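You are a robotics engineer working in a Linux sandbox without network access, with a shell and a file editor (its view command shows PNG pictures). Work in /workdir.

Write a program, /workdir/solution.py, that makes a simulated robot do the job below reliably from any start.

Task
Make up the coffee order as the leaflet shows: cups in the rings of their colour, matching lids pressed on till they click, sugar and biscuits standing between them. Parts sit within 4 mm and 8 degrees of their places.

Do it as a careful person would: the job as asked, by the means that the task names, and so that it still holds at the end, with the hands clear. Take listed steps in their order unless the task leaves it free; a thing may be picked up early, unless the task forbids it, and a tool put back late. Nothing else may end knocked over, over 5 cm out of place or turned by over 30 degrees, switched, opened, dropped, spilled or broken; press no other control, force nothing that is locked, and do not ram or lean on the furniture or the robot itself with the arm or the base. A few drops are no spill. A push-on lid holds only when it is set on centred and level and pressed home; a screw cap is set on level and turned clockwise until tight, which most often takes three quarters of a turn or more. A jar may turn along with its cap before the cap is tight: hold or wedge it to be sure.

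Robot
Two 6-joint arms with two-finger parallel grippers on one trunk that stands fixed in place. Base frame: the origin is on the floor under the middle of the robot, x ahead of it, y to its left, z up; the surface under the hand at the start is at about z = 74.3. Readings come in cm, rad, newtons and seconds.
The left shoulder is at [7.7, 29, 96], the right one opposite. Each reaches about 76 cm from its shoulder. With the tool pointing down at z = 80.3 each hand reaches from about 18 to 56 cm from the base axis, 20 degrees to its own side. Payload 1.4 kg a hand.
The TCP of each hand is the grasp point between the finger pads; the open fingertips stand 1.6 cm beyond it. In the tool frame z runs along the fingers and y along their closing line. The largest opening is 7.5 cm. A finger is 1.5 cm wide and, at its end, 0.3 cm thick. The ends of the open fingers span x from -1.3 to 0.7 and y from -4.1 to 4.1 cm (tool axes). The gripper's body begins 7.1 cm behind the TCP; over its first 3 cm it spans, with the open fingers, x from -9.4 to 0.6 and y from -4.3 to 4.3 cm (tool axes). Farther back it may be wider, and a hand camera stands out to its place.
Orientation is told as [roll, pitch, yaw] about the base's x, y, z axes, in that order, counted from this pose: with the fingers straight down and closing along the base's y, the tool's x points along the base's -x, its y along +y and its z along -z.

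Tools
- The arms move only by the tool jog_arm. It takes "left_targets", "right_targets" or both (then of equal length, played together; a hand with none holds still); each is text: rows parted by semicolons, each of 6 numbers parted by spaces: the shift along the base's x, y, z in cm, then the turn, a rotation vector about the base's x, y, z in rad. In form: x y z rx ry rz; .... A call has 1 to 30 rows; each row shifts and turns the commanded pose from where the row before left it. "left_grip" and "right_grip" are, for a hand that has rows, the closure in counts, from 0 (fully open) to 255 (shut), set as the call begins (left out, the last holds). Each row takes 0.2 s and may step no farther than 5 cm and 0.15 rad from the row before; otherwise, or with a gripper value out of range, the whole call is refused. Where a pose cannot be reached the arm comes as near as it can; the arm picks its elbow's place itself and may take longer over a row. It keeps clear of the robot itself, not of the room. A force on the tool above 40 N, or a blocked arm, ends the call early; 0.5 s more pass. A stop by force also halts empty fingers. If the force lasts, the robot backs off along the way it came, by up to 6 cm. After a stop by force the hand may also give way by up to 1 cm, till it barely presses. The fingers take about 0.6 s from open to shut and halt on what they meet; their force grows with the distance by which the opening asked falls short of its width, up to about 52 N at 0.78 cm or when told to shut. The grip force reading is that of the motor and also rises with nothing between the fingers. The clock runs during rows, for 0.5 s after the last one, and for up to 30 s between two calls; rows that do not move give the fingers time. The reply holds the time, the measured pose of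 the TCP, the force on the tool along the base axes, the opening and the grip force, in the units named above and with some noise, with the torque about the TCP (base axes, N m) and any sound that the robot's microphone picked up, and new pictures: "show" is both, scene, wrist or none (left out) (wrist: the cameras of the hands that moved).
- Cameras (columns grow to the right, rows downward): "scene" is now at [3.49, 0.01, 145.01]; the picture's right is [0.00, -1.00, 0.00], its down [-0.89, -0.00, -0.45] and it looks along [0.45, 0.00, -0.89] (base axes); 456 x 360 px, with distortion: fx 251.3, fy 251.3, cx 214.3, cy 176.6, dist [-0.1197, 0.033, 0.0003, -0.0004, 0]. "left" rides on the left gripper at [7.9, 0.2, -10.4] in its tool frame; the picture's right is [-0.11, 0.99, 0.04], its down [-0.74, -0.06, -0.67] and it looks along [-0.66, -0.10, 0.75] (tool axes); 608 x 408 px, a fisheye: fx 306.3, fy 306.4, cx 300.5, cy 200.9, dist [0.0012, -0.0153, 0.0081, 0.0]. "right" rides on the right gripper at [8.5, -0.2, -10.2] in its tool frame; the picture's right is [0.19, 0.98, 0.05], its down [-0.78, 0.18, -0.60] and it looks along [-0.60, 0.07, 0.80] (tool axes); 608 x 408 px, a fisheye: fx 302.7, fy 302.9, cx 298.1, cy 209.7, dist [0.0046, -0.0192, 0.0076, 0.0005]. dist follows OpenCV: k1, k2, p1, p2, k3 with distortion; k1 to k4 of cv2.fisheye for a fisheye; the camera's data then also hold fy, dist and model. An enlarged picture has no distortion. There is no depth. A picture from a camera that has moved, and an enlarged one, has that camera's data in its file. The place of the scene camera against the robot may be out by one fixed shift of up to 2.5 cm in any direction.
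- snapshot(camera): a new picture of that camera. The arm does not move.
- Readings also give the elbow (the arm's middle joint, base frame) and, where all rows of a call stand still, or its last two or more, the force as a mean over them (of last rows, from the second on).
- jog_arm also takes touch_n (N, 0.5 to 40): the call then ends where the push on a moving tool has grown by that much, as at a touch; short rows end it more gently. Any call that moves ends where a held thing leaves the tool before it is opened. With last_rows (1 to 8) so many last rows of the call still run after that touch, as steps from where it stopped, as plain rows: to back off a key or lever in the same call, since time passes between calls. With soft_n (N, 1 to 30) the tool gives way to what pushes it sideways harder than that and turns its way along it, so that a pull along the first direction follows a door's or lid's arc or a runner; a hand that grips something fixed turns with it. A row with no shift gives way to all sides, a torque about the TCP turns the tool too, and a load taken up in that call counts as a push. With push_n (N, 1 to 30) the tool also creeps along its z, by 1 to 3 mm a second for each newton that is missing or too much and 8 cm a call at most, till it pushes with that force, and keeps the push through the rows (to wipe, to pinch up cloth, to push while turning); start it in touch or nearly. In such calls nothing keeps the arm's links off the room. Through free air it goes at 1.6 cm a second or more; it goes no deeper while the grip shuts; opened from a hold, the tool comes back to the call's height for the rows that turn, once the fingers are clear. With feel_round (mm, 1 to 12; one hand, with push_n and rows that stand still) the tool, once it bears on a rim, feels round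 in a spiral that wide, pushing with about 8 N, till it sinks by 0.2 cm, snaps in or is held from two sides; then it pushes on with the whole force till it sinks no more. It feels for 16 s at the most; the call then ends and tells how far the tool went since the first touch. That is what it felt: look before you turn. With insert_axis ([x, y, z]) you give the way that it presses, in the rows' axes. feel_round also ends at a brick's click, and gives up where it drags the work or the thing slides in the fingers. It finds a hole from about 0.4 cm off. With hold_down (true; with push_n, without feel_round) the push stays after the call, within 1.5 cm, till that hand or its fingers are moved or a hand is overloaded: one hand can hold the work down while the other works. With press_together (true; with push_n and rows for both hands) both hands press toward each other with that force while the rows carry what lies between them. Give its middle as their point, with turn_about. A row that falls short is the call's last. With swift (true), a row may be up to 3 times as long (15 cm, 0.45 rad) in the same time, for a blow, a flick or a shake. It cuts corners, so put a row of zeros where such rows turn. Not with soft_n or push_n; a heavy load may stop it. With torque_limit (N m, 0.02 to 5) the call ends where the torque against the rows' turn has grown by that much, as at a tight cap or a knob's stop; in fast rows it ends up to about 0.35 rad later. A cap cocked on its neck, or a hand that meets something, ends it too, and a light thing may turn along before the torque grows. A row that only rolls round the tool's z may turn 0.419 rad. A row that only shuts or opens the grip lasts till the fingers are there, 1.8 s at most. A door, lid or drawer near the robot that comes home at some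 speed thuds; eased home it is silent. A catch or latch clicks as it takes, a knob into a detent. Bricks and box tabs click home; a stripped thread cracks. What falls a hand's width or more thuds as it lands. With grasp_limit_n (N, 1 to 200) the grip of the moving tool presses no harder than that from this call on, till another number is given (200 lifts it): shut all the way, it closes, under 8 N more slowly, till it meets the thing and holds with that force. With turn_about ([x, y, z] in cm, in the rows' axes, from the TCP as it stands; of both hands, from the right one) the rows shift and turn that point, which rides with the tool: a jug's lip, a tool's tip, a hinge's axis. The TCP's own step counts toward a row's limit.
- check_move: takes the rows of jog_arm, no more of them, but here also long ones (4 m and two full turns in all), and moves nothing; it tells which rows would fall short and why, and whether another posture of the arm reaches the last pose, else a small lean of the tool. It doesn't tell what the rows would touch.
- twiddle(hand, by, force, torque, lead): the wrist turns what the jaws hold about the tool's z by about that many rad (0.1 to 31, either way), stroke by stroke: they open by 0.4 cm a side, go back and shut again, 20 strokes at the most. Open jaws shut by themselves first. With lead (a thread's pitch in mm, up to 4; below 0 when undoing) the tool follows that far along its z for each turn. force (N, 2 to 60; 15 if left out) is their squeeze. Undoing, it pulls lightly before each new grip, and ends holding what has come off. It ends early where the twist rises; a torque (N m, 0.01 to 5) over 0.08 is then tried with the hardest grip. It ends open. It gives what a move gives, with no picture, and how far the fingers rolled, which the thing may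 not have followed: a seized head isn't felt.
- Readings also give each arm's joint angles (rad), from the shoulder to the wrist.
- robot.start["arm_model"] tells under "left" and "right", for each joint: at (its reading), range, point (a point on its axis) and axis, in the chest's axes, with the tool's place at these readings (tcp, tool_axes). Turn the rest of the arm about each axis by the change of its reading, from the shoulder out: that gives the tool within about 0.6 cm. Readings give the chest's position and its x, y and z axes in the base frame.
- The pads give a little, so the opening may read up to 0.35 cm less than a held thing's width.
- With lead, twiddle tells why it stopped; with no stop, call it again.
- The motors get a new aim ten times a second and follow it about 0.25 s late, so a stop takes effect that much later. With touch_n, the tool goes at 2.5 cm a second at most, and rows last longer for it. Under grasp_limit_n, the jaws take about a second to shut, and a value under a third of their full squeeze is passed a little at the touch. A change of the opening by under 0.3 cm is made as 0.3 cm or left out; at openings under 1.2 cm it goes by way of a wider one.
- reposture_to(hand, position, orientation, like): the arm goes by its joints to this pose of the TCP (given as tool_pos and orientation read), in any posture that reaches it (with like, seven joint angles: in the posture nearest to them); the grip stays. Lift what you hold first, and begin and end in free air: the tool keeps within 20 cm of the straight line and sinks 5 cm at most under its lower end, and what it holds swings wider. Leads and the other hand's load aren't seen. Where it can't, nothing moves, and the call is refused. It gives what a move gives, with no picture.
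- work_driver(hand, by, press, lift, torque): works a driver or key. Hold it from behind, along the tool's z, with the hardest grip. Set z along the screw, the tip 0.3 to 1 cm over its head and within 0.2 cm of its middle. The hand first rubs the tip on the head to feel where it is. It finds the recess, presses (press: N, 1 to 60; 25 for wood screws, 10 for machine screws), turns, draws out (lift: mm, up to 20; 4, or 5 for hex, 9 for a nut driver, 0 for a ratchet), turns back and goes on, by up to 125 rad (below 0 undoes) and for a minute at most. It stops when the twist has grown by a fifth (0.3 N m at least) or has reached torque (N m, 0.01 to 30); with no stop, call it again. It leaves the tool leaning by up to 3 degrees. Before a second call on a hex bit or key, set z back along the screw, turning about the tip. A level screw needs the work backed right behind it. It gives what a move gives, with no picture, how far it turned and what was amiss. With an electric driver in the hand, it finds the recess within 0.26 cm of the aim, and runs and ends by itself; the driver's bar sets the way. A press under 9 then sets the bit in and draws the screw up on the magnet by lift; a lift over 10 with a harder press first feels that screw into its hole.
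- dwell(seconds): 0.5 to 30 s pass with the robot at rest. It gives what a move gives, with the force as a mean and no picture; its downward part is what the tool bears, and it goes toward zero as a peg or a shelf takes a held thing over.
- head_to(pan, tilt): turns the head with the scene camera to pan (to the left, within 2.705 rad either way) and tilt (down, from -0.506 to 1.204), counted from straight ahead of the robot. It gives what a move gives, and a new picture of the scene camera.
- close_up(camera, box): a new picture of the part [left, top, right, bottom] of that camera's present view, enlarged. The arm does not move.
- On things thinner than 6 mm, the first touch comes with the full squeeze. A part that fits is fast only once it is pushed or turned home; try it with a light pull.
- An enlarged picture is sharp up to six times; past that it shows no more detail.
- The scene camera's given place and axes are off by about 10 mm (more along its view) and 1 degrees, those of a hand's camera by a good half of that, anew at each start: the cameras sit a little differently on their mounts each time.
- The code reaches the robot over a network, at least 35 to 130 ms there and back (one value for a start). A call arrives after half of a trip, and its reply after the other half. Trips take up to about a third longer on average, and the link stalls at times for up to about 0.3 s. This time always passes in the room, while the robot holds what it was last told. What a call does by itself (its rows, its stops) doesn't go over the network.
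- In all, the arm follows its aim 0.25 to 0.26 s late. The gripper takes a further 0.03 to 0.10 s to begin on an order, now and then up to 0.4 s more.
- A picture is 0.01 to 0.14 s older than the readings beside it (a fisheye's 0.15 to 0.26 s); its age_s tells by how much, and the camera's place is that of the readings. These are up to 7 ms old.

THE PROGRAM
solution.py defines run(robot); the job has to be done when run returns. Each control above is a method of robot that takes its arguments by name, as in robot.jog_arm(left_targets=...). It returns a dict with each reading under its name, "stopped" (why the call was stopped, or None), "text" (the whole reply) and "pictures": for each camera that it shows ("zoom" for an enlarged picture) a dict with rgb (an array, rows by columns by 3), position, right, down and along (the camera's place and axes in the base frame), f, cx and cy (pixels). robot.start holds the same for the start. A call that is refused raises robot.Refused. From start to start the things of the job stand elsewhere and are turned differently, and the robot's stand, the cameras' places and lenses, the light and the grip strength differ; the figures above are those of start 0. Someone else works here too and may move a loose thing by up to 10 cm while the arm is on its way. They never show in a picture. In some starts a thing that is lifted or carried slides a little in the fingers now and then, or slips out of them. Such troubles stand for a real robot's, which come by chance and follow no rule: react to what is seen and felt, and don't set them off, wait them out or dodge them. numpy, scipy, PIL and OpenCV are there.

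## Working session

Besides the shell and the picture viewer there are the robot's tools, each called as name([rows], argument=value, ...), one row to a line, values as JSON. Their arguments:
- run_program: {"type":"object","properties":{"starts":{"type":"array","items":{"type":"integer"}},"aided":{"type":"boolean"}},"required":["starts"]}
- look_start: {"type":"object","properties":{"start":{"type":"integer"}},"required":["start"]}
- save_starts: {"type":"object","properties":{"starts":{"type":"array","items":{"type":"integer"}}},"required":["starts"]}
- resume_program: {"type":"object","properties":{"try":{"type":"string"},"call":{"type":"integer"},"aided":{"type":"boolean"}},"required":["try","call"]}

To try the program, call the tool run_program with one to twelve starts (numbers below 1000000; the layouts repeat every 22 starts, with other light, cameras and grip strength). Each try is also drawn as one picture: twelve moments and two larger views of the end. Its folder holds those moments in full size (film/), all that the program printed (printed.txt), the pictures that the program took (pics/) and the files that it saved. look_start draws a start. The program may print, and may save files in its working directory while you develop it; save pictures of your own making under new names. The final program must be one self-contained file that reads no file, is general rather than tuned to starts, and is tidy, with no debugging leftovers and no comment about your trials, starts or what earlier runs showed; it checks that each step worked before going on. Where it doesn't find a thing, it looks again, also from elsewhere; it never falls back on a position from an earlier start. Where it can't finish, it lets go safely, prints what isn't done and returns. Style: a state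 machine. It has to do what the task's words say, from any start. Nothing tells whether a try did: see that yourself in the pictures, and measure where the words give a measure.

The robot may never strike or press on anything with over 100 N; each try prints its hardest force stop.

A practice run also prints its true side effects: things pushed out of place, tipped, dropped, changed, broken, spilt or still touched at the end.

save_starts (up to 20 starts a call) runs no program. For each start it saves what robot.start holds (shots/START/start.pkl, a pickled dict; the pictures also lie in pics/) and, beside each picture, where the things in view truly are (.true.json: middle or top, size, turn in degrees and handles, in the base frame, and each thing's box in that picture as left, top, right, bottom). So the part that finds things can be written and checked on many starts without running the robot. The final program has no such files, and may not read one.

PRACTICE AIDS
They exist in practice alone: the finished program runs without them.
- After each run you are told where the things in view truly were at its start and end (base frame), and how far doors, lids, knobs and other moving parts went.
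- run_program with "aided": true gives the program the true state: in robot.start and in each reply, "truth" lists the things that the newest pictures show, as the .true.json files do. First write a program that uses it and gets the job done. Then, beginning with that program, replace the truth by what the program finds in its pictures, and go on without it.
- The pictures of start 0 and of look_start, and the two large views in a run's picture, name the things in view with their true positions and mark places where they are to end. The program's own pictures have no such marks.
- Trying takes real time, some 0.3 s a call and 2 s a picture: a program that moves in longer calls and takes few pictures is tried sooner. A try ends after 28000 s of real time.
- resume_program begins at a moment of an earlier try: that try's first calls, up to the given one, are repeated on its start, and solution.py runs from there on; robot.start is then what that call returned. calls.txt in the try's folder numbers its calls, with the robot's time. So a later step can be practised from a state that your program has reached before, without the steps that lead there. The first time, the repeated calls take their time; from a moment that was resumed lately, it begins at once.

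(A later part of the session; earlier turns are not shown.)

```bash
cd /workdir && cat parts/2_shapes.py
```

```text
# ---------------------------------------------------------------- shapes

# A tint weighs red, green and blue so that the inside of an outline scores above its outside.
ANY = (0.0, 0.0, 0.0)
DARK = (-0.5, -0.3, -0.2)
LIGHT = (0.1, 0.3, 0.6)
YELLOW = (0.0, 0.7, -0.7)
RED = (0.7, -0.7, 0.0)
BROWN = (0.7, 0.0, -0.7)

# Sizes of the set at scale 1; the scale itself is measured.
CARRIER_HALF, CARRIER_TOP, CARRIER_FLOOR = (12.2, 9.0), 3.0, 0.4
RING_AT, RING_RADIUS, WELL_RADIUS = (7.8, 4.6), 3.5, 2.7
SLOT_AT, SLOT_HALF = 6.2, (1.625, 0.925)
HOLE_AT, HOLE_RADIUS = 2.1, 0.7
CADDY_HALF, CADDY_TOP, CADDY_FLOOR, POCKET_AT = (5.8, 2.2), 2.6, 0.6, 3.0
CUP_RADIUS, CUP_HEIGHT = 3.12, 6.14
LID_RADIUS, LID_SHOULDER, DOME_RADIUS, LID_HEIGHT = 3.33, 0.58, 2.66, 1.59
STICK_RADIUS, STICK_LENGTH = 0.615, 7.4
BISCUIT_HALF, BISCUIT_LENGTH, BISCUIT_BANDS = (1.5, 0.8), 7.2, ((0.11, 0.42), (6.69, 7.09))

SLIM = ("stick", "biscuit")
RESTING_TILTS = {"cup": (0, 82, 180), "lid": (0, 180), "stick": (0, 90), "biscuit": (0, 90)}
OPENING = 7.5
FINGERTIP = 1.6


def circle(radius, z, count=48, centre=(0, 0)):
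    angles = np.arange(count) * 2 * np.pi / count
    return np.c_[centre[0] + radius * np.cos(angles), centre[1] + radius * np.sin(angles),
                 np.full(count, z)]


def rectangle(half, z, centre=(0, 0)):
    corners = np.array([(1, 1), (-1, 1), (-1, -1), (1, -1)]) * half + centre
    return np.c_[corners, np.full(4, z)]


def revolved(profile, count=48):
    return np.vstack([circle(radius, z, count) for radius, z in profile])


def edge_samples(start, end, spacing, face_a, face_b, inside, tint):
    """Rows of: point, direction, normals of the two faces that meet, inner point, tint."""
    count = max(1, round(norm(end - start) / spacing))
    return [(start + (end - start) * (i + 0.5) / count, unit(end - start), face_a, face_b,
             inside, tint) for i in range(count)]


class Solid:
    """A convex part of a thing. With no tint it only hides what lies behind it."""

    def __init__(self, corners, tint=None, spacing=0.4):
        self.corners = corners = np.asarray(corners, float)
        hull = ConvexHull(corners)
        self.planes = np.unique(hull.equations.round(5), axis=0)
        faces, rows = hull.equations[:, :3], []
        for a, neighbours in enumerate(hull.neighbors if tint else []):
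            for across, b in enumerate(neighbours):
                if a < b and faces[a] @ faces[b] < 0.99999:
                    start, end = corners[np.delete(hull.simplices[a], across)]
                    rows += edge_samples(start, end, spacing, faces[a], faces[b],
                                         corners.mean(axis=0), tint)
        self.edges = np.reshape(rows, (-1, 6, 3))

    def crossed(self, eye, points, margin, reach=1.0):
        """Whether the line from the eye to each point meets the solid grown by the margin."""
        room = margin - self.planes[:, :3] @ eye - self.planes[:, 3]
        rate = (points - eye) @ self.planes[:, :3].T + 1e-12
        enter = np.where(rate < 0, room / rate, 0).max(axis=1)
        leave = np.where(rate > 0, room / rate, reach).min(axis=1)
        return enter < np.minimum(leave, reach)

    def distance(self, points):
        return (points @ self.planes[:, :3].T + self.planes[:, 3]).max(axis=-1)


class Shape:
    """Solids, and marks: closed lines that run anticlockwise on a face, each with its tint."""

    def __init__(self, solids, marks=(), looseness=0.035):
        self.solids, self.marks, self.looseness = solids, list(marks), looseness
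        self.corners = np.vstack([solid.corners for solid in solids])
        self.middle = (self.corners.min(axis=0) + self.corners.max(axis=0)) / 2
        rows = []
        for line, tint in marks:
            face = unit(np.cross(line[1] - line[0], line[2] - line[1]))
            for start, end in zip(line, np.roll(line, 1, axis=0)):
                rows += edge_samples(start, end, 0.4, face, np.zeros(3), line.mean(axis=0), tint)
        self.edges = np.reshape(rows, (-1, 6, 3))

    def marked(self, marks):
        return Shape(self.solids, self.marks + marks, self.looseness)

    def outline(self, eye):
        """The edge samples that show from the eye: the silhouette and the marks."""
        def facing(edges):
            faces = np.einsum("nfk,nk->nf", edges[:, 2:4], eye - edges[:, 0]) > 0
            return edges[faces[:, 0] != faces[:, 1]]

        shown = []
        for solid in self.solids:
            edges = facing(solid.edges)
            for other in self.solids:
                if other is not solid:
                    edges = edges[~other.crossed(eye, edges[:, 0], 0.01, reach=2.0)]
            shown.append(edges)
        return np.vstack(shown + [facing(self.edges)])


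def carrier_shape():
    marks = []
    for side in (1, -1):
        for end, tint in ((1, LIGHT), (-1, DARK)):
            centre = (end * RING_AT[0], side * RING_AT[1])
            marks.append((circle(RING_RADIUS, CARRIER_TOP, 48, centre), tint))
        marks.append((rectangle(SLOT_HALF, CARRIER_TOP, (0, side * SLOT_AT)), DARK))
        marks.append((circle(HOLE_RADIUS, CARRIER_TOP, 24, (0, side * HOLE_AT)), DARK))
    block = np.vstack([rectangle(CARRIER_HALF, z) for z in (0, CARRIER_TOP)])
    return Shape([Solid(block, BROWN, 1.2)], marks)


def cup_shape():
    wall = revolved([(2.28, 0), (CUP_RADIUS - 0.1, CUP_HEIGHT - 0.22)])
    rim = revolved([(CUP_RADIUS - 0.08, CUP_HEIGHT - 0.22), (CUP_RADIUS, CUP_HEIGHT - 0.1),
                    (CUP_RADIUS, CUP_HEIGHT)])
    return Shape([Solid(wall, ANY), Solid(rim, ANY)])


def lid_shape(tint):
    skirt = revolved([(LID_RADIUS, 0), (LID_RADIUS - 0.05, LID_SHOULDER)])
    dome = revolved([(DOME_RADIUS + 0.15, LID_SHOULDER), (DOME_RADIUS - 0.12, LID_HEIGHT)])
    return Shape([Solid(skirt, tint), Solid(dome, tint)])


def stick_shape(round_up_to, looseness):
    """A sugar stick. Fingers flatten it for good, so a held one is round only at its foot."""
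    profile = [(0.4, 0), (STICK_RADIUS, 0.32), (STICK_RADIUS, round_up_to - 0.32),
               (0.4, round_up_to)]
    solids = [Solid(revolved(profile, 20), YELLOW, 0.2)]
    if round_up_to < STICK_LENGTH:
        solids.append(Solid(revolved([(0.65, round_up_to - 0.4), (0.65, STICK_LENGTH)], 20)))
    return Shape(solids, looseness=looseness)


def biscuit_shape():
    (x, y), bevel, foot = BISCUIT_HALF, 0.15, BISCUIT_BANDS[0][1]
    body = [rectangle(half, z) for half in ((x, y - bevel), (x - bevel, y))
            for z in (foot, BISCUIT_LENGTH - bevel)]
    body.append(rectangle((x - bevel, y - bevel), BISCUIT_LENGTH))
    seam = lattice((-x, x), (-y, y), (0, foot))
    bands = [np.array([(1.3, y, low), (-1.3, y, low), (-1.3, y, high), (1.3, y, high)])
             for low, high in BISCUIT_BANDS]
    return Shape([Solid(np.vstack(body), RED, 0.25), Solid(seam)],
                 [(band * (side, side, 1), LIGHT) for band in bands for side in (1, -1)])


def leaflet_shape():
    """A board that leans back, with the room under it and its brown picture of the carrier."""
    def panel(right, left, low, high):
        return np.array([(0.7 * z, y, z) for y, z in ((right, low), (right, high), (left, high),
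                                                      (left, low))])

    board, picture = panel(-21.4, 21.4, 0.2, 25), panel(-19.6, -5.5, 1.4, 9.5)
    return Shape([Solid(np.vstack([board, board * (1, 1, 0)]))],
                 [(board, LIGHT), (picture, BROWN), (picture, DARK)], looseness=0.3)


# Cross-sections of a finger in tool axes: z, x from, x to, thickness.
FINGER = [(FINGERTIP, -0.57, 0.6, 0.285), (-1.0, -2.6, 0.72, 0.66), (-3.6, -5.4, 0.7, 1.7),
          (-5.6, -9.2, 0.6, 2.6)]


def finger_shape(side):
    def section(z, back, front, thickness):
        return lattice((back, front), (0, side * thickness), (z,))
    return Shape([Solid(np.vstack([section(*a), section(*b)])) for a, b in zip(FINGER, FINGER[1:])])


def fingertips_shape():
    """The ends of the two open fingers."""
    solids = []
    for side in (1, -1):
        for i, solid in enumerate(finger_shape(side).solids):
            corners = solid.corners + (0, side * OPENING / 2, 0)
            solids.append(Solid(corners, None if i else DARK, 0.07))
    return Shape(solids)


SHAPES = {
    "carrier": carrier_shape(),
    "black cup": cup_shape(), "white cup": cup_shape(),
    "black lid": lid_shape(DARK), "white lid": lid_shape(ANY),
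    "sugar stick": stick_shape(STICK_LENGTH, 0.2), "held stick": stick_shape(3.8, 0.05),
    "biscuit": biscuit_shape(),
    "caddy": Shape([Solid(np.vstack([rectangle(CADDY_HALF, z) for z in (0, CADDY_TOP)]), BROWN)]),
    "leaflet": leaflet_shape(),
    "robot stand": Shape([Solid(lattice((-20, 16.9), (-43.8, 43.8), (0, 85.3)))]),
    "left finger": finger_shape(1), "right finger": finger_shape(-1),
    "palm": Shape([Solid(lattice((-9.4, 0.6), (-6.5, 6.5), (-8.5, -5.6)))]),
    "fingertips": fingertips_shape(),
}
# A part that has fallen is known by more marks, which tell its top from its foot.
TELLING_MARKS = {
    "cup": [(circle(CUP_RADIUS, CUP_HEIGHT), LIGHT), (circle(2.3, 0)[::-1], LIGHT)],
    "lid": [(circle(2.03, LID_HEIGHT, 24), ANY), (circle(2.54, LID_HEIGHT, 24), ANY),
            (circle(3.28, LID_SHOULDER, 24), ANY), (circle(2.65, 0.5)[::-1], ANY)],
    "stick": [],
    "biscuit": [(circle(0.92, BISCUIT_HALF[1], 24, (3.0, -0.42))[:, [1, 2, 0]] * (side, side, 1),
                 YELLOW) for side in (1, -1)],
}
SHAPES.update({f"fallen {name}": shape.marked(marks) for name, shape in SHAPES.items()
               for kind, marks in TELLING_MARKS.items() if kind in name})


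@dataclass(eq=False)
class Thing:
    """A shape at a pose; the origin is the middle of its foot. A fit adds how well it matched."""
    name: str
    pose: np.ndarray
    scale: float = 1.0
    match: float = 0.0
    seen: int = 0
    doubt: np.ndarray = None

    @property
    def kind(self):
        return self.name.split()[-1]

    @property
    def position(self):
        return self.pose[:3, 3]

    def world(self, points):
        return put(self.pose, np.multiply(points, self.scale))

    def local(self, points):
        return (points - self.position) @ self.pose[:3, :3] / self.scale

    def corners(self):
        return self.world(SHAPES[self.name].corners)

    def middle(self):
        return self.world(SHAPES[self.name].middle)

    def bottom(self):
        return self.corners()[:, 2].min()

    def top(self):
        return self.corners()[:, 2].max()

    def stands(self):
        return tilt_of(self.pose) < 6 * DEG

    def moved(self, motion):
        return replace(self, pose=motion @ self.pose)

    def centred(self, middle, rotation):
        """The thing with these axes and with its middle at this point."""
        offset = self.scale * rotation @ SHAPES[self.name].middle
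        return replace(self, pose=frame(rotation, middle - offset))

    def flipped(self):
        """The thing turned end for end."""
        return self.centred(self.middle(), self.pose[:3, :3] * (-1, 1, -1))

    def distance(self, points):
        local = self.local(points)
        return self.scale * np.min([s.distance(local) for s in SHAPES[self.name].solids], axis=0)

    def hides(self, eye, points):
        eye, points = self.local(eye), self.local(points)
        return np.any([s.crossed(eye, points, 0.12) for s in SHAPES[self.name].solids], axis=0)


# ---------------------------------------------------------------- fitting outlines

PRINT_SPACING = 0.03


def doubts(across, height, tilt=0.0, yaw=0.0):
    """The covariance of a pose that is uncertain by so many cm and degrees."""
    spread = [across, across, height, tilt * DEG, tilt * DEG, yaw * DEG]
    return np.diag(np.maximum(spread, 1e-5) ** 2)


def outline(view, thing, screens=()):
    """Points of the thing's outline that no screen hides, their pixels, normals and tints."""
    eye = view.pose[:3, 3]
    edges = SHAPES[thing.name].outline(thing.local(eye))
    edges = edges[view.shows(view.project(thing.world(edges[:, 0])))]
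    for screen in screens:
        edges = edges[~screen.hides(eye, thing.world(edges[:, 0]))]
    points = thing.world(edges[:, 0])
    pixels = view.project(points)
    along = unit(view.project(thing.world(edges[:, 0] + 0.01 * edges[:, 1])) - pixels)
    inward = view.project(thing.world(0.99 * edges[:, 0] + 0.01 * edges[:, 4])) - pixels
    normals = along[:, ::-1] * (1, -1)
    normals *= np.where((normals * inward).sum(axis=1) > 0, -1, 1)[:, None]
    return points, pixels, normals, edges[:, 5]


def edge_strength(steps, tints):
    """How well outward colour steps (points x places x rgb) suit the tint of each point."""
    tinted = -np.einsum("npk,nk->np", steps, tints)
    return np.where(tints.any(axis=1)[:, None], tinted, 0.6 * norm(steps, axis=2))


def sweep(view, thing, shifts, blur, screens=()):
    """For each shift of the thing, the share of its outline that lies within blur of an edge."""
    points, _, normals, tints = outline(view, thing, screens)
    if len(points) < 10:
        return np.zeros(len(shifts))
    stride = 1 + len(points) // 80
    points, normals, tints = points[::stride], normals[::stride], tints[::stride]
    pixels = view.project(points[:, None] + shifts)
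    across, down = view.gradient(blur * view.pixels_per_cm(thing.position))
    steps = (view.sample(pixels, across) * normals[:, None, :1]
             + view.sample(pixels, down) * normals[:, None, 1:])
    return (np.tanh(edge_strength(steps, tints) / 20) * view.shows(pixels)).mean(axis=0)


def nearest_edges(view, pixels, normals, tints, window):
    """Offsets along the normals to the best edges within the window, and which are real."""
    offsets = np.arange(-np.ceil(window) - 1.5, np.ceil(window) + 1.6, 0.5)
    colours = view.sample(pixels[:, None] + normals[:, None] * offsets[:, None])
    strength = edge_strength(colours[:, 4:] - colours[:, :-4], tints)
    before, here, after = strength[:, :-2], strength[:, 1:-1], strength[:, 2:]
    peaks = np.where((here >= before) & (here > after) & (here > 3), here, 0)
    offsets = offsets[3:-3]
    best = (np.sqrt(peaks) * np.exp(-0.5 * (offsets / window) ** 2)).argmax(axis=1)
    at = np.arange(len(pixels)), best
    bend = np.minimum(before[at] - 2 * here[at] + after[at], -1e-6)
    return offsets[best] + np.clip(0.25 * (before[at] - after[at]) / bend, -0.5, 0.5), peaks[at] > 0


def pulls(view, thing, screens, window):
    """A row for each point of the outline: how a step of the thing moves it, how far off its edge
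    lies, how far that was sought and whether it is real. The unit is what counts as a hit."""
    points, pixels, normals, tints = outline(view, thing, screens)
    if not len(points):
        return np.zeros((0, 9))
    per_cm = view.pixels_per_cm(thing.position)
    close = np.hypot(0.9, SHAPES[thing.name].looseness * per_cm)
    reach = np.full(len(points), max(window * per_cm, 2 * close))
    offsets, real = nearest_edges(view, pixels, normals, tints, reach[0])
    slopes = (view.project(points[:, None] + 0.01 * np.eye(3)) - pixels[:, None]) / 0.01
    pull = np.einsum("nak,nk->na", slopes, normals)
    return np.c_[np.c_[pull, np.cross(points - thing.position, pull), offsets, reach] / close, real]


def fit(views, thing, doubt, screens=(), window=0.4):
    """The thing moved onto the edges of one or more views, as far as the doubt about it allows."""
    prior, firmness = thing.pose, inv(doubt)
    for share in (1, 0.7, 0.5, 0.35, 0.25, 0.2):
        rows = np.vstack([pulls(view, thing, screens, share * window) for view in np.ravel(views)])
        if len(rows) < 12:
            return replace(thing, match=0.0, seen=0)
        jacobian, (offsets, reach, real) = rows[:, :6], rows[:, 6:].T
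        step, back = np.zeros(6), gap(prior, thing.pose)
        for spread in (reach, reach / 2, reach / 4, reach / 5):
            weights = real / (1 + ((offsets - jacobian @ step) / spread) ** 2)
            doubt = inv(jacobian.T @ (jacobian * weights[:, None]) + firmness)
            step = doubt @ (jacobian.T @ (weights * offsets) + firmness @ back)
        hits = real * (abs(offsets - jacobian @ step) < 1)
        thing = replace(thing, pose=nudged(thing.pose, step), match=hits.mean(), seen=hits.sum(),
                        doubt=doubt)
    return thing


def worth(found):
    return found.match * np.sqrt(found.seen)


def best_match(fits):
    return max(fits, key=lambda found: found.match)


def peaks_of(scores, spots, apart):
    """The best score with its spot, and the best one that lies apart from that."""
    first = scores.argmax()
    second = np.where(norm(spots - spots[first], axis=1) < apart, -1, scores).argmax()
    return [(scores[i], spots[i]) for i in (first, second)]


def seek(views, thing, radius, doubt, screens=(), axes=np.eye(3), depths=(0,), angles=(0,)):
    """The best fit within the radius along two axes, at depths along and angles about the third."""
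    spacing = max(0.12, radius / 16)
    span = np.arange(-radius, radius + spacing / 2, spacing)
    shifts = lattice(span, span, depths) @ axes.T
    starts = []
    for angle in angles:
        turned = replace(thing, pose=nudged(thing.pose, np.r_[0, 0, 0, angle * axes[:, 2]]))
        scores = sum(sweep(view, turned, shifts, 0.7 * spacing, screens)
                     for view in np.ravel(views))
        starts += [(score, shifted(turned.pose, shift))
                   for score, shift in peaks_of(scores, shifts, 3 * spacing)]
    starts.sort(key=lambda start: -start[0])
    fits = [fit(views, replace(thing, pose=pose), doubt, screens) for _, pose in starts[:3]]
    return max(fits, key=worth)


def scan(view, thing, spots, turns, screens, count):
    """The best fits of the thing at the spots, in one of the turns, with their clearness."""
    spots = spots[view.shows(view.project(spots))]
    if not len(spots):
        return []
    tiles = (spots[:, :2] // 14) @ (1, 100)
    scores = np.zeros((len(turns), len(spots)))
    for (i, rotation), tile in itertools.product(enumerate(turns), np.unique(tiles)):
        near = spots[tiles == tile]
        sample = replace(thing, pose=frame(rotation, near.mean(axis=0)))
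        scores[i, tiles == tile] = sweep(view, sample, near - sample.position, 0.35)
    found = []
    for _ in range(count):
        i, best = np.unravel_index(scores.argmax(), scores.shape)
        scores[:, norm(spots - spots[best], axis=1) < 3] = -1
        candidate = seek(view, replace(thing, pose=frame(turns[i], spots[best])), 0.8,
                         doubts(1, 0.05, 0, 15 * (len(turns) > 1)), screens)
        if candidate.seen > 12:
            found.append((clearness(view, candidate, screens), candidate))
    return found


def fit_loosely(views, thing, doubt, screens):
    """A fit in views of which each may be out by a few mm."""
    thing = fit(views, thing, doubt, screens, window=0.6)
    for _ in range(2):
        each = [seek(view, thing, 0.36, doubts(0.2, 0.2), screens, view.pose[:3, :3])
                for view in views]
        agreed = [view.shifted(thing.position - seen.position) for view, seen in zip(views, each)]
        thing = fit(agreed, thing, doubt, screens, window=0.25)
    return thing


def attitudes(kind, tilts):
    """The axes of a part of this kind at these tilts, turned every way in steps of 15 degrees."""
    for tilt in np.multiply(tilts, DEG):
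        count = 24 if kind == "biscuit" else max(1, round(24 * np.sin(tilt)))
        twists = (0, np.pi / 2) if kind == "biscuit" else (0,)
        for yaw, twist in itertools.product(np.arange(count) * 2 * np.pi / count, twists):
            yield Rotation.from_euler("ZYZ", (yaw, tilt, twist)).as_matrix()


def likeliest(views, choices, count):
    """Of things that each come with the spots where their middle may be, the best placed ones."""
    starts = []
    for thing, spots in choices:
        if len(spots):
            scores = sum(sweep(view, thing, spots - thing.middle(), 0.2) for view in views)
            starts += [(score, thing.centred(spot, thing.pose[:3, :3]))
                       for score, spot in peaks_of(scores, spots, 0.8)]
    return [thing for _, thing in sorted(starts, key=lambda start: -start[0])[:count]]


def resting_fits(views, part, place, things):
    """Fits of the part within 3 cm of the place, at rest on the table or on top of a thing."""
    span = np.arange(-3, 3.1, 0.3)
    levels = [things[0].bottom()] + [thing.top() for thing in things if thing.distance(place) < 4]
    samples = [part.centred(place, axes) for axes in attitudes(part.kind, RESTING_TILTS[part.kind])]
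    samples = [sample.moved(frame(position=(level - sample.bottom()) * UP))
               for sample in samples for level in np.unique(np.round(levels, 1))]
    choices = [(sample, sample.middle() + lattice(span, span, (0,))) for sample in samples]
    return [fit_loosely(views, start, doubts(0.5, 0.01, 0, 10), things)
            for start in likeliest(views, choices, 8)]


def leaning_fits(views, part, place, things):
    """Fits of the part within 3 cm of the place, leaning on one of the things in any way."""
    table, span = things[0].bottom(), np.arange(-3, 3.1, 0.5)
    spots = (*place[:2], table) + lattice(span, span, np.arange(1, 12, 0.5))
    room = np.min([thing.distance(spots) for thing in things], axis=0)
    spots = spots[(room > -0.5) & (room < 4)]
    tilts = range(0, {"lid": 181, "stick": 91}.get(part.kind, 136), 15)
    samples = [part.centred(place, axes) for axes in attitudes(part.kind, tilts)]
    choices = [(sample, spots[spots[:, 2] - place[2] > table - sample.bottom() - 0.5])
               for sample in samples]
    fits = [fit_loosely(views, start, doubts(0.5, 0.5, 10, 10), things)
            for start in likeliest(views, choices, 14)]
    fits += [fit_loosely(views, found.flipped(), doubts(0.5, 0.5, 10, 10), things)
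             for found in sorted(fits, key=worth)[-3:]]
    return [found for found in fits if found.bottom() > table - 0.5
            and min(thing.distance(found.corners()).min() for thing in things) < 0.6]


def locate(views, part, place, things):
    """The part as it has come to rest near the place, after a fall."""
    def belief(found):
        sunk = -min(thing.distance(found.corners()).min() for thing in things)
        return worth(found) * (1.12 if found in resting else 1) * (1 - 0.15 * np.clip(sunk, 0, 1))

    def roundness_of_foot(stick):
        foot = replace(stick, name="held stick")
        return fit_loosely(views, foot, doubts(0.1, 0.01, 0, 1), things).match

    fallen = replace(part, name=f"fallen {part.name}")
    resting = resting_fits(views, fallen, place, things)
    best = max(resting + leaning_fits(views, fallen, place, things), key=belief)
    if part.kind in SLIM and abs(best.pose[2, 2]) > 0.5:
        best = max(best, best.flipped(), key=lambda either: either.pose[2, 2])
    elif part.kind == "stick":
        best = max(best, best.flipped(), key=roundness_of_foot)
    return replace(best, name=part.name)


def clearness(view, thing, screens=()):
    """How sharply the outline stands out, from 0 to 1; each third of it has to show."""
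    points, pixels, normals, tints = outline(view, thing, screens)
    inside, outside = view.sample(np.array([pixels - 1.5 * normals, pixels + 1.5 * normals]))
    strength = np.tanh(edge_strength((outside - inside)[:, None], tints)[:, 0] / 15)
    thirds = [max(part.mean(), 0) for part in np.array_split(strength[points[:, 2].argsort()], 3)]
    share = len(points) / len(SHAPES[thing.name].outline(thing.local(view.pose[:3, 3])))
    return thing.match * np.sqrt(min(thirds) * np.mean(thirds) * share)


def looks_right(view, thing, screens=()):
    """Whether a cup or lid is as dark as its name says, and its top as plain as it should be."""
    points, pixels, normals, _ = outline(view, thing, screens)
    steps = normals * view.pixels_per_cm(thing.position)
    inside, outside = view.sample(np.array([pixels - 0.3 * steps, pixels + 1.2 * steps])).mean(2)
    shade = np.median(inside[points[:, 2] <= np.quantile(points[:, 2], 0.25)]) / np.median(outside)
    top, black = (CUP_HEIGHT - 0.5, 0.3) if thing.kind == "cup" else (LID_HEIGHT, 0.6)
    disc = thing.world(revolved([(0.6, top), (1.2, top), (1.8, top)], 12))
    for screen in screens:
        disc = disc[~screen.hides(view.pose[:3, 3], disc)]
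    if len(disc) < 6 or (shade < black) != ("black" in thing.name):
        return False
    return np.ptp(np.quantile(view.sample(view.project(disc)[None]).mean(2), (0.1, 0.9))) < 50


def print_of(view, stick, screens):
    """The side of the stick that faces the camera, unrolled, as steps of brightness along it."""
    eye, heights = view.pose[:3, 3], np.arange(1.1, 3.8, PRINT_SPACING)
    angles = bearing(stick.local(eye)) + np.arange(-60, 61, 4) * DEG
    z, angle, radius = lattice(heights, angles, (STICK_RADIUS,)).T
    points = stick.world(np.c_[radius * np.cos(angle), radius * np.sin(angle), z])
    red = view.sample(view.project(points)[None])[0, :, 0]
    red[np.any([screen.hides(eye, points) for screen in screens], axis=0)] = np.nan
    return np.nan_to_num(np.gradient(np.log(red + 20).reshape(len(heights), -1), axis=0))


def print_lag(before, after):
    """By how much the print has moved up the stick between two sets of unrolled pictures."""
    below, above = round(0.2 / PRINT_SPACING), round(0.8 / PRINT_SPACING)
    scores = sum(cv2.matchTemplate(new, old[below:-above, 3:-3], cv2.TM_CCORR).max(axis=1)
                 for old, new in zip(before, after))
    return (scores.argmax() - below) * PRINT_SPACING


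def shade_and_warmth(rgb):
    rgb = rgb.astype(np.float32) + 12
    warmth = (rgb[..., 0] - rgb[..., 2]) / (rgb[..., 0] + rgb[..., 2])
    return np.dstack([np.sqrt(rgb.mean(axis=2) / 255), 1.2 * warmth])


def carrier_pattern(yaw, scale, cell):
    """How the empty carrier looks from above, with rows along x and columns along y."""
    span = np.arange(-16, 16.01, cell) / scale
    u, v = np.meshgrid(span, span, indexing="ij")
    x, y = u * np.cos(yaw) + v * np.sin(yaw), abs(v * np.cos(yaw) - u * np.sin(yaw))
    from_ring = np.hypot(abs(x) - RING_AT[0], y - RING_AT[1])
    rgb = np.full(x.shape + (3,), 150)
    rgb[(abs(x) < CARRIER_HALF[0]) & (y < CARRIER_HALF[1])] = (200, 165, 105)
    rgb[(from_ring < RING_RADIUS) & (x > 0)] = 245
    rgb[(from_ring < RING_RADIUS) & (x < 0)] = 60
    rgb[from_ring < WELL_RADIUS] = (70, 50, 25)
    rgb[np.hypot(x, y - HOLE_AT) < HOLE_RADIUS] = (20, 12, 5)
    rgb[(abs(x) < SLOT_HALF[0]) & (abs(y - SLOT_AT) < SLOT_HALF[1])] = (20, 12, 5)
    return shade_and_warmth(rgb)


def find_carrier(view, guess, radius, yaws, screens=()):
    """The carrier within the radius of the guess, turned from it by about one of the yaws."""
    cell = 0.4
    top, eye = guess.world(CARRIER_TOP * UP), view.pose[:3, 3]
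    span = np.arange(-radius - 16, radius + 16.01, cell)
    pixels = view.project(top + lattice(span, span, (0,)).reshape(len(span), -1, 3))
    plan = shade_and_warmth(view.sample(pixels))
    plan[~view.shows(pixels)] = plan.mean(axis=(0, 1))
    starts = []
    for yaw, zoom in itertools.product(yaw_of(guess.pose) + yaws, (0.88, 0.94, 1, 1.06, 1.13)):
        pattern = carrier_pattern(yaw, zoom * guess.scale, cell)
        scores = cv2.matchTemplate(plan, pattern, cv2.TM_CCOEFF_NORMED)
        _, score, _, (column, row) = cv2.minMaxLoc(scores)
        middle = eye + (top + (row * cell - radius, column * cell - radius, 0) - eye) / zoom
        starts.append((score, upright(middle - guess.scale * CARRIER_TOP * UP, yaw)))
    starts.sort(key=lambda start: -start[0])
    fits = []
    for _, pose in starts[:4]:
        rough = fit(view, replace(guess, pose=pose), doubts(2, 2, 4, 4), screens, window=0.9)
        fits.append(fit(view, rough, doubts(2, 2, 4, 4), screens))
    return max(fits, key=lambda found: found.seen)
```

```bash
cd /workdir && cat parts/1_base.py parts/3_arm.py
```

```text
"""Make up the coffee order: cups, lids, sugar sticks and biscuits go into the carrier.

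Every thing is found by fitting its outline to the edges in a picture. The arms and the
cameras are first calibrated against the pattern on the carrier; from then on all poses
are 4 x 4 matrices in that calibrated frame. Lengths are in cm and angles in rad.
"""
import copy
import itertools
from collections import Counter
from dataclasses import dataclass, replace
from enum import Enum, auto

import cv2
import numpy as np
from numpy.linalg import inv, norm
from scipy.optimize import least_squares
from scipy.spatial import ConvexHull
from scipy.spatial.transform import Rotation

DEG = np.pi / 180
UP = np.array([0.0, 0.0, 1.0])
FINGERS_DOWN = np.diag([-1.0, 1.0, -1.0])


# ---------------------------------------------------------------- poses

def frame(rotation=np.eye(3), position=(0, 0, 0)):
    pose = np.eye(4)
    pose[:3, :3], pose[:3, 3] = rotation, position
    return pose


def turn(vector):
    return cv2.Rodrigues(np.array(vector, float))[0]


def upright(position, yaw=0.0):
    return frame(turn(yaw * UP), position)


def nudged(pose, step):
    """The pose shifted by step[:3] and turned about its own origin by step[3:]."""
    return frame(turn(step[3:]) @ pose[:3, :3], pose[:3, 3] + step[:3])


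def shifted(pose, shift):
    return frame(pose[:3, :3], pose[:3, 3] + shift)


def gap(goal, pose):
    """The step that takes pose to goal."""
    rotation = Rotation.from_matrix(goal[:3, :3] @ pose[:3, :3].T)
    return np.r_[goal[:3, 3] - pose[:3, 3], rotation.as_rotvec()]


def put(pose, points):
    return np.asarray(points, float) @ pose[:3, :3].T + pose[:3, 3]


def unit(vectors):
    return vectors / np.maximum(norm(vectors, axis=-1, keepdims=True), 1e-12)


def bearing(vector):
    return np.arctan2(vector[1], vector[0])


def yaw_of(pose):
    return bearing(pose[:, 0])


def tilt_of(pose):
    return np.arccos(np.clip(pose[2, 2], -1, 1))


def wrapped(angle, period=2 * np.pi):
    return (angle + period / 2) % period - period / 2


def tool_axes(heading, lean, roll=0.0):
    """The fingers point down, leaning toward the heading, and close across it."""
    return turn([0, 0, heading]) @ turn([0, -lean, 0]) @ turn([roll, 0, 0]) @ FINGERS_DOWN


def lattice(xs, ys, zs):
    return np.array(list(itertools.product(xs, ys, zs)), float)


# ---------------------------------------------------------------- pictures

class View:
    """A picture with its lens and the pose of its camera."""

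    def __init__(self, picture):
        self.rgb = cv2.GaussianBlur(np.asarray(picture["rgb"], np.float32), (0, 0), 0.7)
        self.size = np.array(self.rgb.shape[1::-1])
        axes = np.array([picture["right"], picture["down"], picture["along"]]).T
        self.told = self.pose = frame(Rotation.from_matrix(axes).as_matrix(), picture["position"])
        self.focal = np.array([picture["f"], picture.get("fy", picture["f"])])
        self.centre = np.array([picture["cx"], picture["cy"]])
        self.fisheye = picture.get("model") == "fisheye"
        self.dist = picture.get("dist", np.zeros(4))
        self.gradients = {}

    def shifted(self, shift):
        view = copy.copy(self)
        view.pose = shifted(self.pose, shift)
        return view

    def minus(self, other):
        view = copy.copy(self)
        view.rgb, view.gradients = self.rgb - other.rgb, {}
        return view

    def ray(self, pixel):
        """The direction in which a pixel of an enlarged picture looks."""
        return self.pose[:3, :3] @ unit(np.r_[(pixel - self.centre) / self.focal, 1])

    def project(self, points):
        local = (np.asarray(points, float) - self.pose[:3, 3]) @ self.pose[:3, :3]
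        k = self.dist
        if self.fisheye:
            radius = norm(local[..., :2], axis=-1, keepdims=True) + 1e-9
            angle = np.arctan2(radius, local[..., 2:])
            flat = local[..., :2] / radius * angle * np.polyval([*k[3::-1], 1], angle ** 2)
        else:
            flat = local[..., :2] / np.maximum(local[..., 2:], 0.1)
            if k[0]:
                flat = flat * np.polyval([k[1], k[0], 1], (flat ** 2).sum(axis=-1, keepdims=True))
        return flat * self.focal + self.centre

    def shows(self, pixels, border=3):
        return np.all((pixels > border) & (pixels < self.size - 1 - border), axis=-1)

    def pixels_per_cm(self, point):
        return self.focal[0] / norm(point - self.pose[:3, 3], axis=-1)

    def sample(self, pixels, image=None):
        """Values of the picture, or of an image like it, at a 2-D array of pixels."""
        image = self.rgb if image is None else image
        return cv2.remap(image, pixels.astype(np.float32), None, cv2.INTER_LINEAR,
                         borderMode=cv2.BORDER_REPLICATE)

    def gradient(self, blur):
        """Colour steps across columns and across rows, spread over so many pixels."""
        blur = max(1, round(blur))
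        if blur not in self.gradients:
            soft = cv2.GaussianBlur(self.rgb, (0, 0), blur)
            self.gradients[blur] = [np.gradient(soft, axis=axis) * 2.5 * blur for axis in (1, 0)]
        return self.gradients[blur]

    def box_round(self, points):
        pixels = self.project(points)
        low = np.clip(pixels.min(axis=0), 0, self.size - 40)
        high = np.clip(pixels.max(axis=0), low + 40, self.size)
        return [float(value) for value in (*low, *high)]


# ---------------------------------------------------------------- the robot

SHOULDER = np.array([6.0, 30.0, 96.0])
# From each joint to the next, and the axis of each joint, with the forearm level and ahead.
LINKS = np.array([(2, 0, 0), (0, 0, 26.4), (24.5, 0, 6), (7.4, 0, 0), (0, 0, 0), (16.63, 0, -4.4)])
AXES = np.eye(3)[[2, 1, 1, 1, 2, 0]]
TOOL_AHEAD = turn([0, np.pi / 2, 0])
ELBOW_LIMIT, WRIST_LIMITS = 1.48, np.array([1.536, 1.536, 2.059])
# Spread of an arm's errors: joint offsets, joint gains, sag, its base and its camera's turn.
ARM_DOUBT = np.r_[np.array([1.5, 2.5, 2.5, 3, 2, 3]) * DEG, [0.015] * 6,
                  np.array([0.02, 0.02, 0.05]) * DEG, 1.5, 1.5, 0.8, DEG, DEG, [0.5 * DEG] * 4]
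JOINT_STIFFNESS = 100 * np.array([80, 80, 80, 10, 10, 10])
# How far the command of a joint may lead it to either side before the joint follows.
JOINT_PLAY = 0.001 * np.array([4, 5, 3, 4.5, 3.5, 2.5])
HAND_CAMERA = np.array([9.2, 0.0, -11.0])
HEAD_DOUBT = np.array([1.6, 1.6, 2.0, DEG, DEG, DEG])


def counts(width):
    return int(round(255 * (1 - np.clip(width / OPENING, 0, 1))))


class Slipped(Exception):
    """The fingers have shut further than the part in them would let them."""


class Link:
    """The robot's controls, with its newest readings and a count of the snaps that it heard."""

    def __init__(self, robot):
        self.robot = robot
        self.readings = robot.start
        self.snaps = 0

    def call(self, control, **arguments):
        reply = getattr(self.robot, control)(**arguments)
        if "left_tool_pos" in reply:
            self.readings = reply
        self.snaps += any(sound in str(reply.get("heard")) for sound in ("snap", "click"))
        return reply

    def picture(self, camera, box=None):
        if box is None:
            return View(self.call("snapshot", camera=camera)["pictures"][camera])
        return View(self.call("close_up", camera=camera, box=box)["pictures"]["zoom"])


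class Head:
    """The scene camera."""

    def __init__(self, link):
        self.link = link
        self.doubt, self.errors = HEAD_DOUBT, np.zeros(6)
        self.lens = View(link.readings["pictures"]["scene"])

    def turn_to(self, pan, tilt):
        reply = self.link.call("head_to", pan=pan, tilt=tilt)
        self.lens = self.corrected(View(reply["pictures"]["scene"]))

    def camera_pose(self, told):
        return nudged(told, self.errors)

    def corrected(self, view):
        view.pose = self.camera_pose(view.told)
        return view

    def look(self, points=None):
        box = None if points is None else self.corrected(self.lens).box_round(points)
        return self.corrected(self.link.picture("scene", box))


class Arm:
    """One arm with its hand camera. Poses are true ones, unless they are called told."""

    def __init__(self, link, name):
        self.link, self.name = link, name
        self.side = 1 if name == "left" else -1
        self.shoulder = SHOULDER * (1, self.side, 1)
        self.doubt, self.errors = ARM_DOUBT, np.zeros(len(ARM_DOUBT))
        self.lens = View(link.readings["pictures"][name])
        self.told = self.command = self.read_pose()
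        self.lead = np.zeros(6)
        self.mount = self.told_mount = inv(self.told) @ self.lens.told
        self.fingertips_match = 0.0
        self.least_width = None  # of the fingers while they hold a part
        self.balks = []          # poses at which the hand couldn't do its work

    # kinematics

    def joints(self, told):
        """The joint angles of a told pose, and the cm of reach that are left."""
        axes = told[:3, :3] @ TOOL_AHEAD.T
        wrist = told[:3, 3] - axes @ LINKS[5] - self.shoulder
        swing = bearing(wrist)
        pitch, bend, roll = Rotation.from_matrix(turn(-swing * UP) @ axes).as_euler("YZX")
        out, _, up = turn(-swing * UP) @ wrist - LINKS[0] - turn([0, pitch, 0]) @ LINKS[3]
        upper, fore, span = norm(LINKS[1]), norm(LINKS[2]), np.hypot(out, up)
        fold = np.arccos(np.clip((span ** 2 - upper ** 2 - fore ** 2) / (2 * upper * fore), -1, 1))
        lift = np.arctan2(out, up) - np.arctan2(fore * np.sin(fold), upper + fore * np.cos(fold))
        elbow = fold - np.arctan2(LINKS[2, 0], LINKS[2, 2])
        return np.array([swing, lift, elbow, pitch - lift - elbow, bend, roll]), upper + fore - span

    def chain(self, angles):
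        """The tool's pose and the joints' places, from the shoulder."""
        axes, places = np.eye(3), [np.zeros(3)]
        for angle, axis, link in zip(angles, AXES, LINKS):
            axes = axes @ turn(angle * axis)
            places.append(places[-1] + axes @ link)
        return frame(axes @ TOOL_AHEAD, places[-1]), np.array(places)

    def true_pose(self, told):
        offset, gain, sag, base = np.split(self.errors[:-3], [6, 12, 15])
        angles, _ = self.joints(told)
        plain, places = self.chain(angles)
        levers = ((places[5] + places[6]) / 2 - places[1:4]) @ turn(angles[0] * UP)[:, 0]
        bent, _ = self.chain(angles * (1 + gain) + offset + np.r_[0, sag * levers, 0, 0])
        stand = frame(position=self.shoulder)
        return nudged(stand, base) @ bent @ inv(stand @ plain) @ told

    def told_for(self, pose):
        told = pose
        for _ in range(3):
            told = nudged(told, gap(pose, self.true_pose(told)))
        return told

    def slack(self, pose):
        """About how many cm the pose lies inside what the arm can take."""
        return self.told_slack(nudged(pose, gap(pose, self.true_pose(pose))))

    def slack_between(self, start, end):
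        """The least slack on the straight way from one told pose to another."""
        step = gap(end, start)
        return min(self.told_slack(nudged(start, share * step)) for share in np.arange(0.1, 1, 0.1))

    def told_slack(self, told):
        angles, reach = self.joints(told)
        camera = put(told, HAND_CAMERA)
        off_shoulder = norm((camera - self.shoulder)[:2]) - 8.3
        off_stand = max(camera[0] - 18.8, camera[2] - 86.8)
        off_limits = min(*(WRIST_LIMITS - abs(angles[3:])), ELBOW_LIMIT - angles[2])
        return min(reach, off_shoulder, off_stand, 12 * off_limits)

    def trust(self, pose):
        """A merit that is low near the poses at which the hand has balked."""
        steps = [gap(pose, balk) for balk in self.balks]
        return min((0.5 + 0.2 * norm(step[:3]) + norm(step[3:]) for step in steps), default=2)

    def slopes(self):
        """For each joint, the step that the tool makes for a rad of its turn."""
        angles, _ = self.joints(self.told)
        pose, _ = self.chain(angles)
        return np.array([gap(self.chain(angles + row)[0], pose) for row in 1e-4 * np.eye(6)]) / 1e-4

    # senses

    def reading(self, what):
        return self.link.readings[f"{self.name}_{what}"]

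    def read_pose(self):
        roll, pitch, yaw = self.reading("orientation")
        return frame(tool_axes(yaw, -pitch, roll), self.reading("tool_pos"))

    def pose(self):
        return self.true_pose(self.told)

    def width(self):
        return self.reading("gripper_width")

    def camera_in_tool(self):
        return frame(turn(self.errors[-3:])) @ self.mount

    def camera_pose(self, told):
        return self.true_pose(told @ inv(self.told_mount)) @ self.camera_in_tool()

    def look(self, points=None):
        """The hand camera's whole picture, or an enlarged one round the points."""
        self.lens.pose = self.pose() @ self.camera_in_tool()
        view = self.link.picture(self.name, None if points is None else self.lens.box_round(points))
        view.pose, self.told = self.camera_pose(view.told), view.told @ inv(self.told_mount)
        return view

    def look_at(self, thing, margin):
        corners = thing.corners()[::2, None] + margin * lattice((-1, 1), (-1, 1), (-1, 0.5))
        return self.look(corners.reshape(-1, 3))

    def parts(self):
        """The fingers and the palm, as things that hide others."""
        pose, half = self.pose(), self.width() / 2
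        return [Thing("left finger", shifted(pose, half * pose[:3, 1])),
                Thing("right finger", shifted(pose, -half * pose[:3, 1])), Thing("palm", pose)]

    def find_fingertips(self):
        """Learn from the open fingertips in the picture how the camera sits on the hand."""
        view = self.look(put(self.pose(), lattice((-1, 1.5), (-6.2, 6.2), (-1, 2.6))))
        view.pose = self.told_mount
        doubt = doubts(0.7, 0.7, 0.4, 0.4)
        tips = seek(view, Thing("fingertips", np.eye(4)), 2.0, doubt, axes=view.pose[:3, :3],
                    depths=np.arange(-3, 3.1, 0.3))
        if tips.match > self.fingertips_match:
            self.fingertips_match, self.mount = tips.match, inv(tips.pose) @ self.told_mount

    # moves

    def play(self, rows, width=None, **options):
        """Play the rows; tells whether all of them ran."""
        options[f"{self.name}_targets"] = ";".join(" ".join(f"{value:.5f}" for value in row)
                                                   for row in rows)
        if width is not None:
            options[f"{self.name}_grip"], self.least_width = counts(width), None
        reply = self.link.call("jog_arm", **options)
        stopped = reply["stopped"] or "out of reach" in reply["text"]
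        self.told = self.read_pose()
        for row in rows:
            before, self.command = self.command, nudged(self.command, row)
            turns = self.joints(self.command)[0] - self.joints(before)[0]
            self.lead = np.clip(self.lead + turns, -JOINT_PLAY, JOINT_PLAY)
        if stopped:
            self.command, self.lead = self.told, np.zeros(6)
        if self.least_width and self.width() < self.least_width:
            raise Slipped
        return not stopped

    def step(self, step, pace=4.0, rest=2, first=(), **options):
        """After the first rows, ease through the step at up to pace cm a row; then rest."""
        count = int(np.ceil(1.5 * max(norm(step[:3]) / pace, norm(step[3:]) / 0.13, 0.01)))
        along = np.linspace(0, 1, count + 1)
        shares = np.diff(along ** 2 * (3 - 2 * along))
        rows = [*first, *np.outer(shares, step), *np.zeros((rest, 6))]
        return all(self.play(rows[i:i + 30], **options) for i in range(0, len(rows), 30))

    def go_halfway(self, told, **options):
        """Go to a stop on the way to a told pose, if the straight way won't do: the wrist has to
        turn the way round that suits it, and the hand has to pass ahead of the shoulder."""
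        step = gap(told, self.told)
        if norm(step[3:]) > 1.3 or norm(step[:2]) > 8 and self.slack_between(self.told, told) < 0.3:
            angles = (self.joints(told)[0] + self.joints(self.told)[0]) / 2
            x, y, z = (told + self.told)[:3, 3] / 2
            stops = [frame(self.chain(angles)[0][:3, :3], (ahead, y, z))
                     for ahead in np.arange(x, max(x + 1, 38), 2)]
            stop = max(stops, key=lambda each: min(0.5, self.slack_between(self.told, each),
                                                   self.slack_between(each, told)))
            self.step(gap(stop, self.told), **options)

    def move(self, goal, **options):
        """A long move, good to about a cm."""
        told = self.told_for(goal)
        self.go_halfway(told, **options)
        return self.step(gap(told, self.command), **options)

    def face(self, place, heading, least_lean, point=(0, 0, 0)):
        """Take a point in the tool's axes to the place, as near to the heading and the lean as
        the arm allows."""
        outward = bearing(place - self.shoulder)
        heading = np.clip(heading, outward - 1.2, outward + 1.2)
        poses = [frame(tool_axes(heading, lean * DEG), place) @ inv(frame(position=point))
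                 for lean in range(least_lean, 50, 3)]
        self.move(max(poses, key=lambda pose: min(self.slack(pose), 1.0)), rest=3)

    def edge_to(self, goal, pace=1.2):
        """An exact move: each joint that turns back is also taken through its play."""
        told = self.told_for(goal)
        self.go_halfway(told, pace=pace)
        turns = self.joints(told)[0] - self.joints(self.told)[0]
        through = (np.sign(turns) * JOINT_PLAY - self.lead) * np.clip(abs(turns) / 0.0015, 0, 1)
        return self.step(gap(told, self.told), pace, first=[through @ self.slopes()])

    def edge_by(self, shift, pace=1.2):
        return self.edge_to(shifted(self.pose(), shift), pace)

    def lower(self, depth, stride, give, up=UP):
        """Go straight down by the depth, or till held back by the give; tells the depth left."""
        bottom, ordered = self.pose()[:3, 3] @ up - depth, depth
        while depth > 0.06 and depth - ordered < give:
            down = np.clip(depth, 0.15, stride)
            ordered = ordered - down if self.edge_by(-down * up) else -np.inf
            depth = self.pose()[:3, 3] @ up - bottom
        return depth

    def wiggle(self, radius):
        """Take the command once round a level circle, so that a caught edge can slip in."""
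        loop = np.vstack([np.zeros(3), circle(radius, 0, 10), (radius, 0, 0), np.zeros((3, 3))])
        self.play(np.diff(np.c_[loop, np.zeros_like(loop)], axis=0))

    def press(self, most):
        """Press straight down ever harder, up to so many N or till something snaps."""
        for force in np.arange(6, most + 1, 3.5):
            felt, slopes = np.array(self.reading("ft_force")), self.slopes()
            more = np.r_[np.clip(0.4 * felt[:2], -1, 1), -np.clip(force - felt[2], 2.5, 4.5)]
            bend = (slopes[:, :3] @ more / JOINT_STIFFNESS) @ slopes
            if not self.step(bend, pace=1.0) or self.link.snaps:
                break

    def relax(self):
        """Take the command back to where the tool is, so that it no longer presses."""
        self.step(gap(self.told, self.command), pace=1.0)

    def grip(self, width, **options):
        for _ in range(3):
            if self.play(np.zeros((5, 6)), width=width, **options):
                break

    def step_back(self):
        """Let go of what the other hand holds and get out of its way."""
        self.grip(OPENING)
        self.edge_by(-6 * self.pose()[:3, 2])
        self.park()

    def park(self):
        """Go aside, out of the head's view of the table, with the hand camera turned to it."""
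        aside = frame(tool_axes(-0.5 * self.side, 10 * DEG), (20, 48 * self.side, 100))
        for _ in range(3):
            if norm(gap(aside, self.pose())) > 3:
                self.move(aside, width=OPENING)
                self.command = self.told


class Calibration:
    """Finds the errors of the arms and the head, and the carrier's place and scale."""

    def __init__(self, carrier):
        self.carrier = carrier
        self.sightings = []

    def add(self, owner, view, found):
        spread = 4 * found.doubt + doubts(0.08, 0.08, 0.12, 0.12)
        weight = np.linalg.cholesky(inv(spread)).T
        self.sightings.append((owner, view.told, view.pose, found, weight))

    def misfits(self):
        rows = []
        for owner, told, assumed, found, weight in self.sightings:
            relative = inv(owner.camera_pose(told)) @ self.carrier.pose
            relative[:3, 3] *= found.scale / self.carrier.scale
            rows.append(weight @ gap(assumed @ relative, found.pose))
        return np.array(rows)

    def solve(self):
        """Fit all errors to the sightings; gives the worst misfit in standard deviations."""
        owners = list(dict.fromkeys(sighting[0] for sighting in self.sightings))
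        ends = np.cumsum([5] + [len(owner.doubt) for owner in owners])

        def residuals(values):
            self.carrier = Thing("carrier", upright(values[:3], values[3] * DEG), values[4] / 50)
            for owner, part in zip(owners, np.split(values, ends)[1:]):
                owner.errors = part * owner.doubt
            return np.r_[self.misfits().ravel(), values[5:], (self.carrier.scale - 1) / 0.1]

        carrier = self.carrier
        start = np.r_[carrier.position, yaw_of(carrier.pose) / DEG, 50 * carrier.scale,
                      np.concatenate([owner.errors / owner.doubt for owner in owners])]
        residuals(least_squares(residuals, start, max_nfev=5).x)
        return abs(self.misfits()).max()
```

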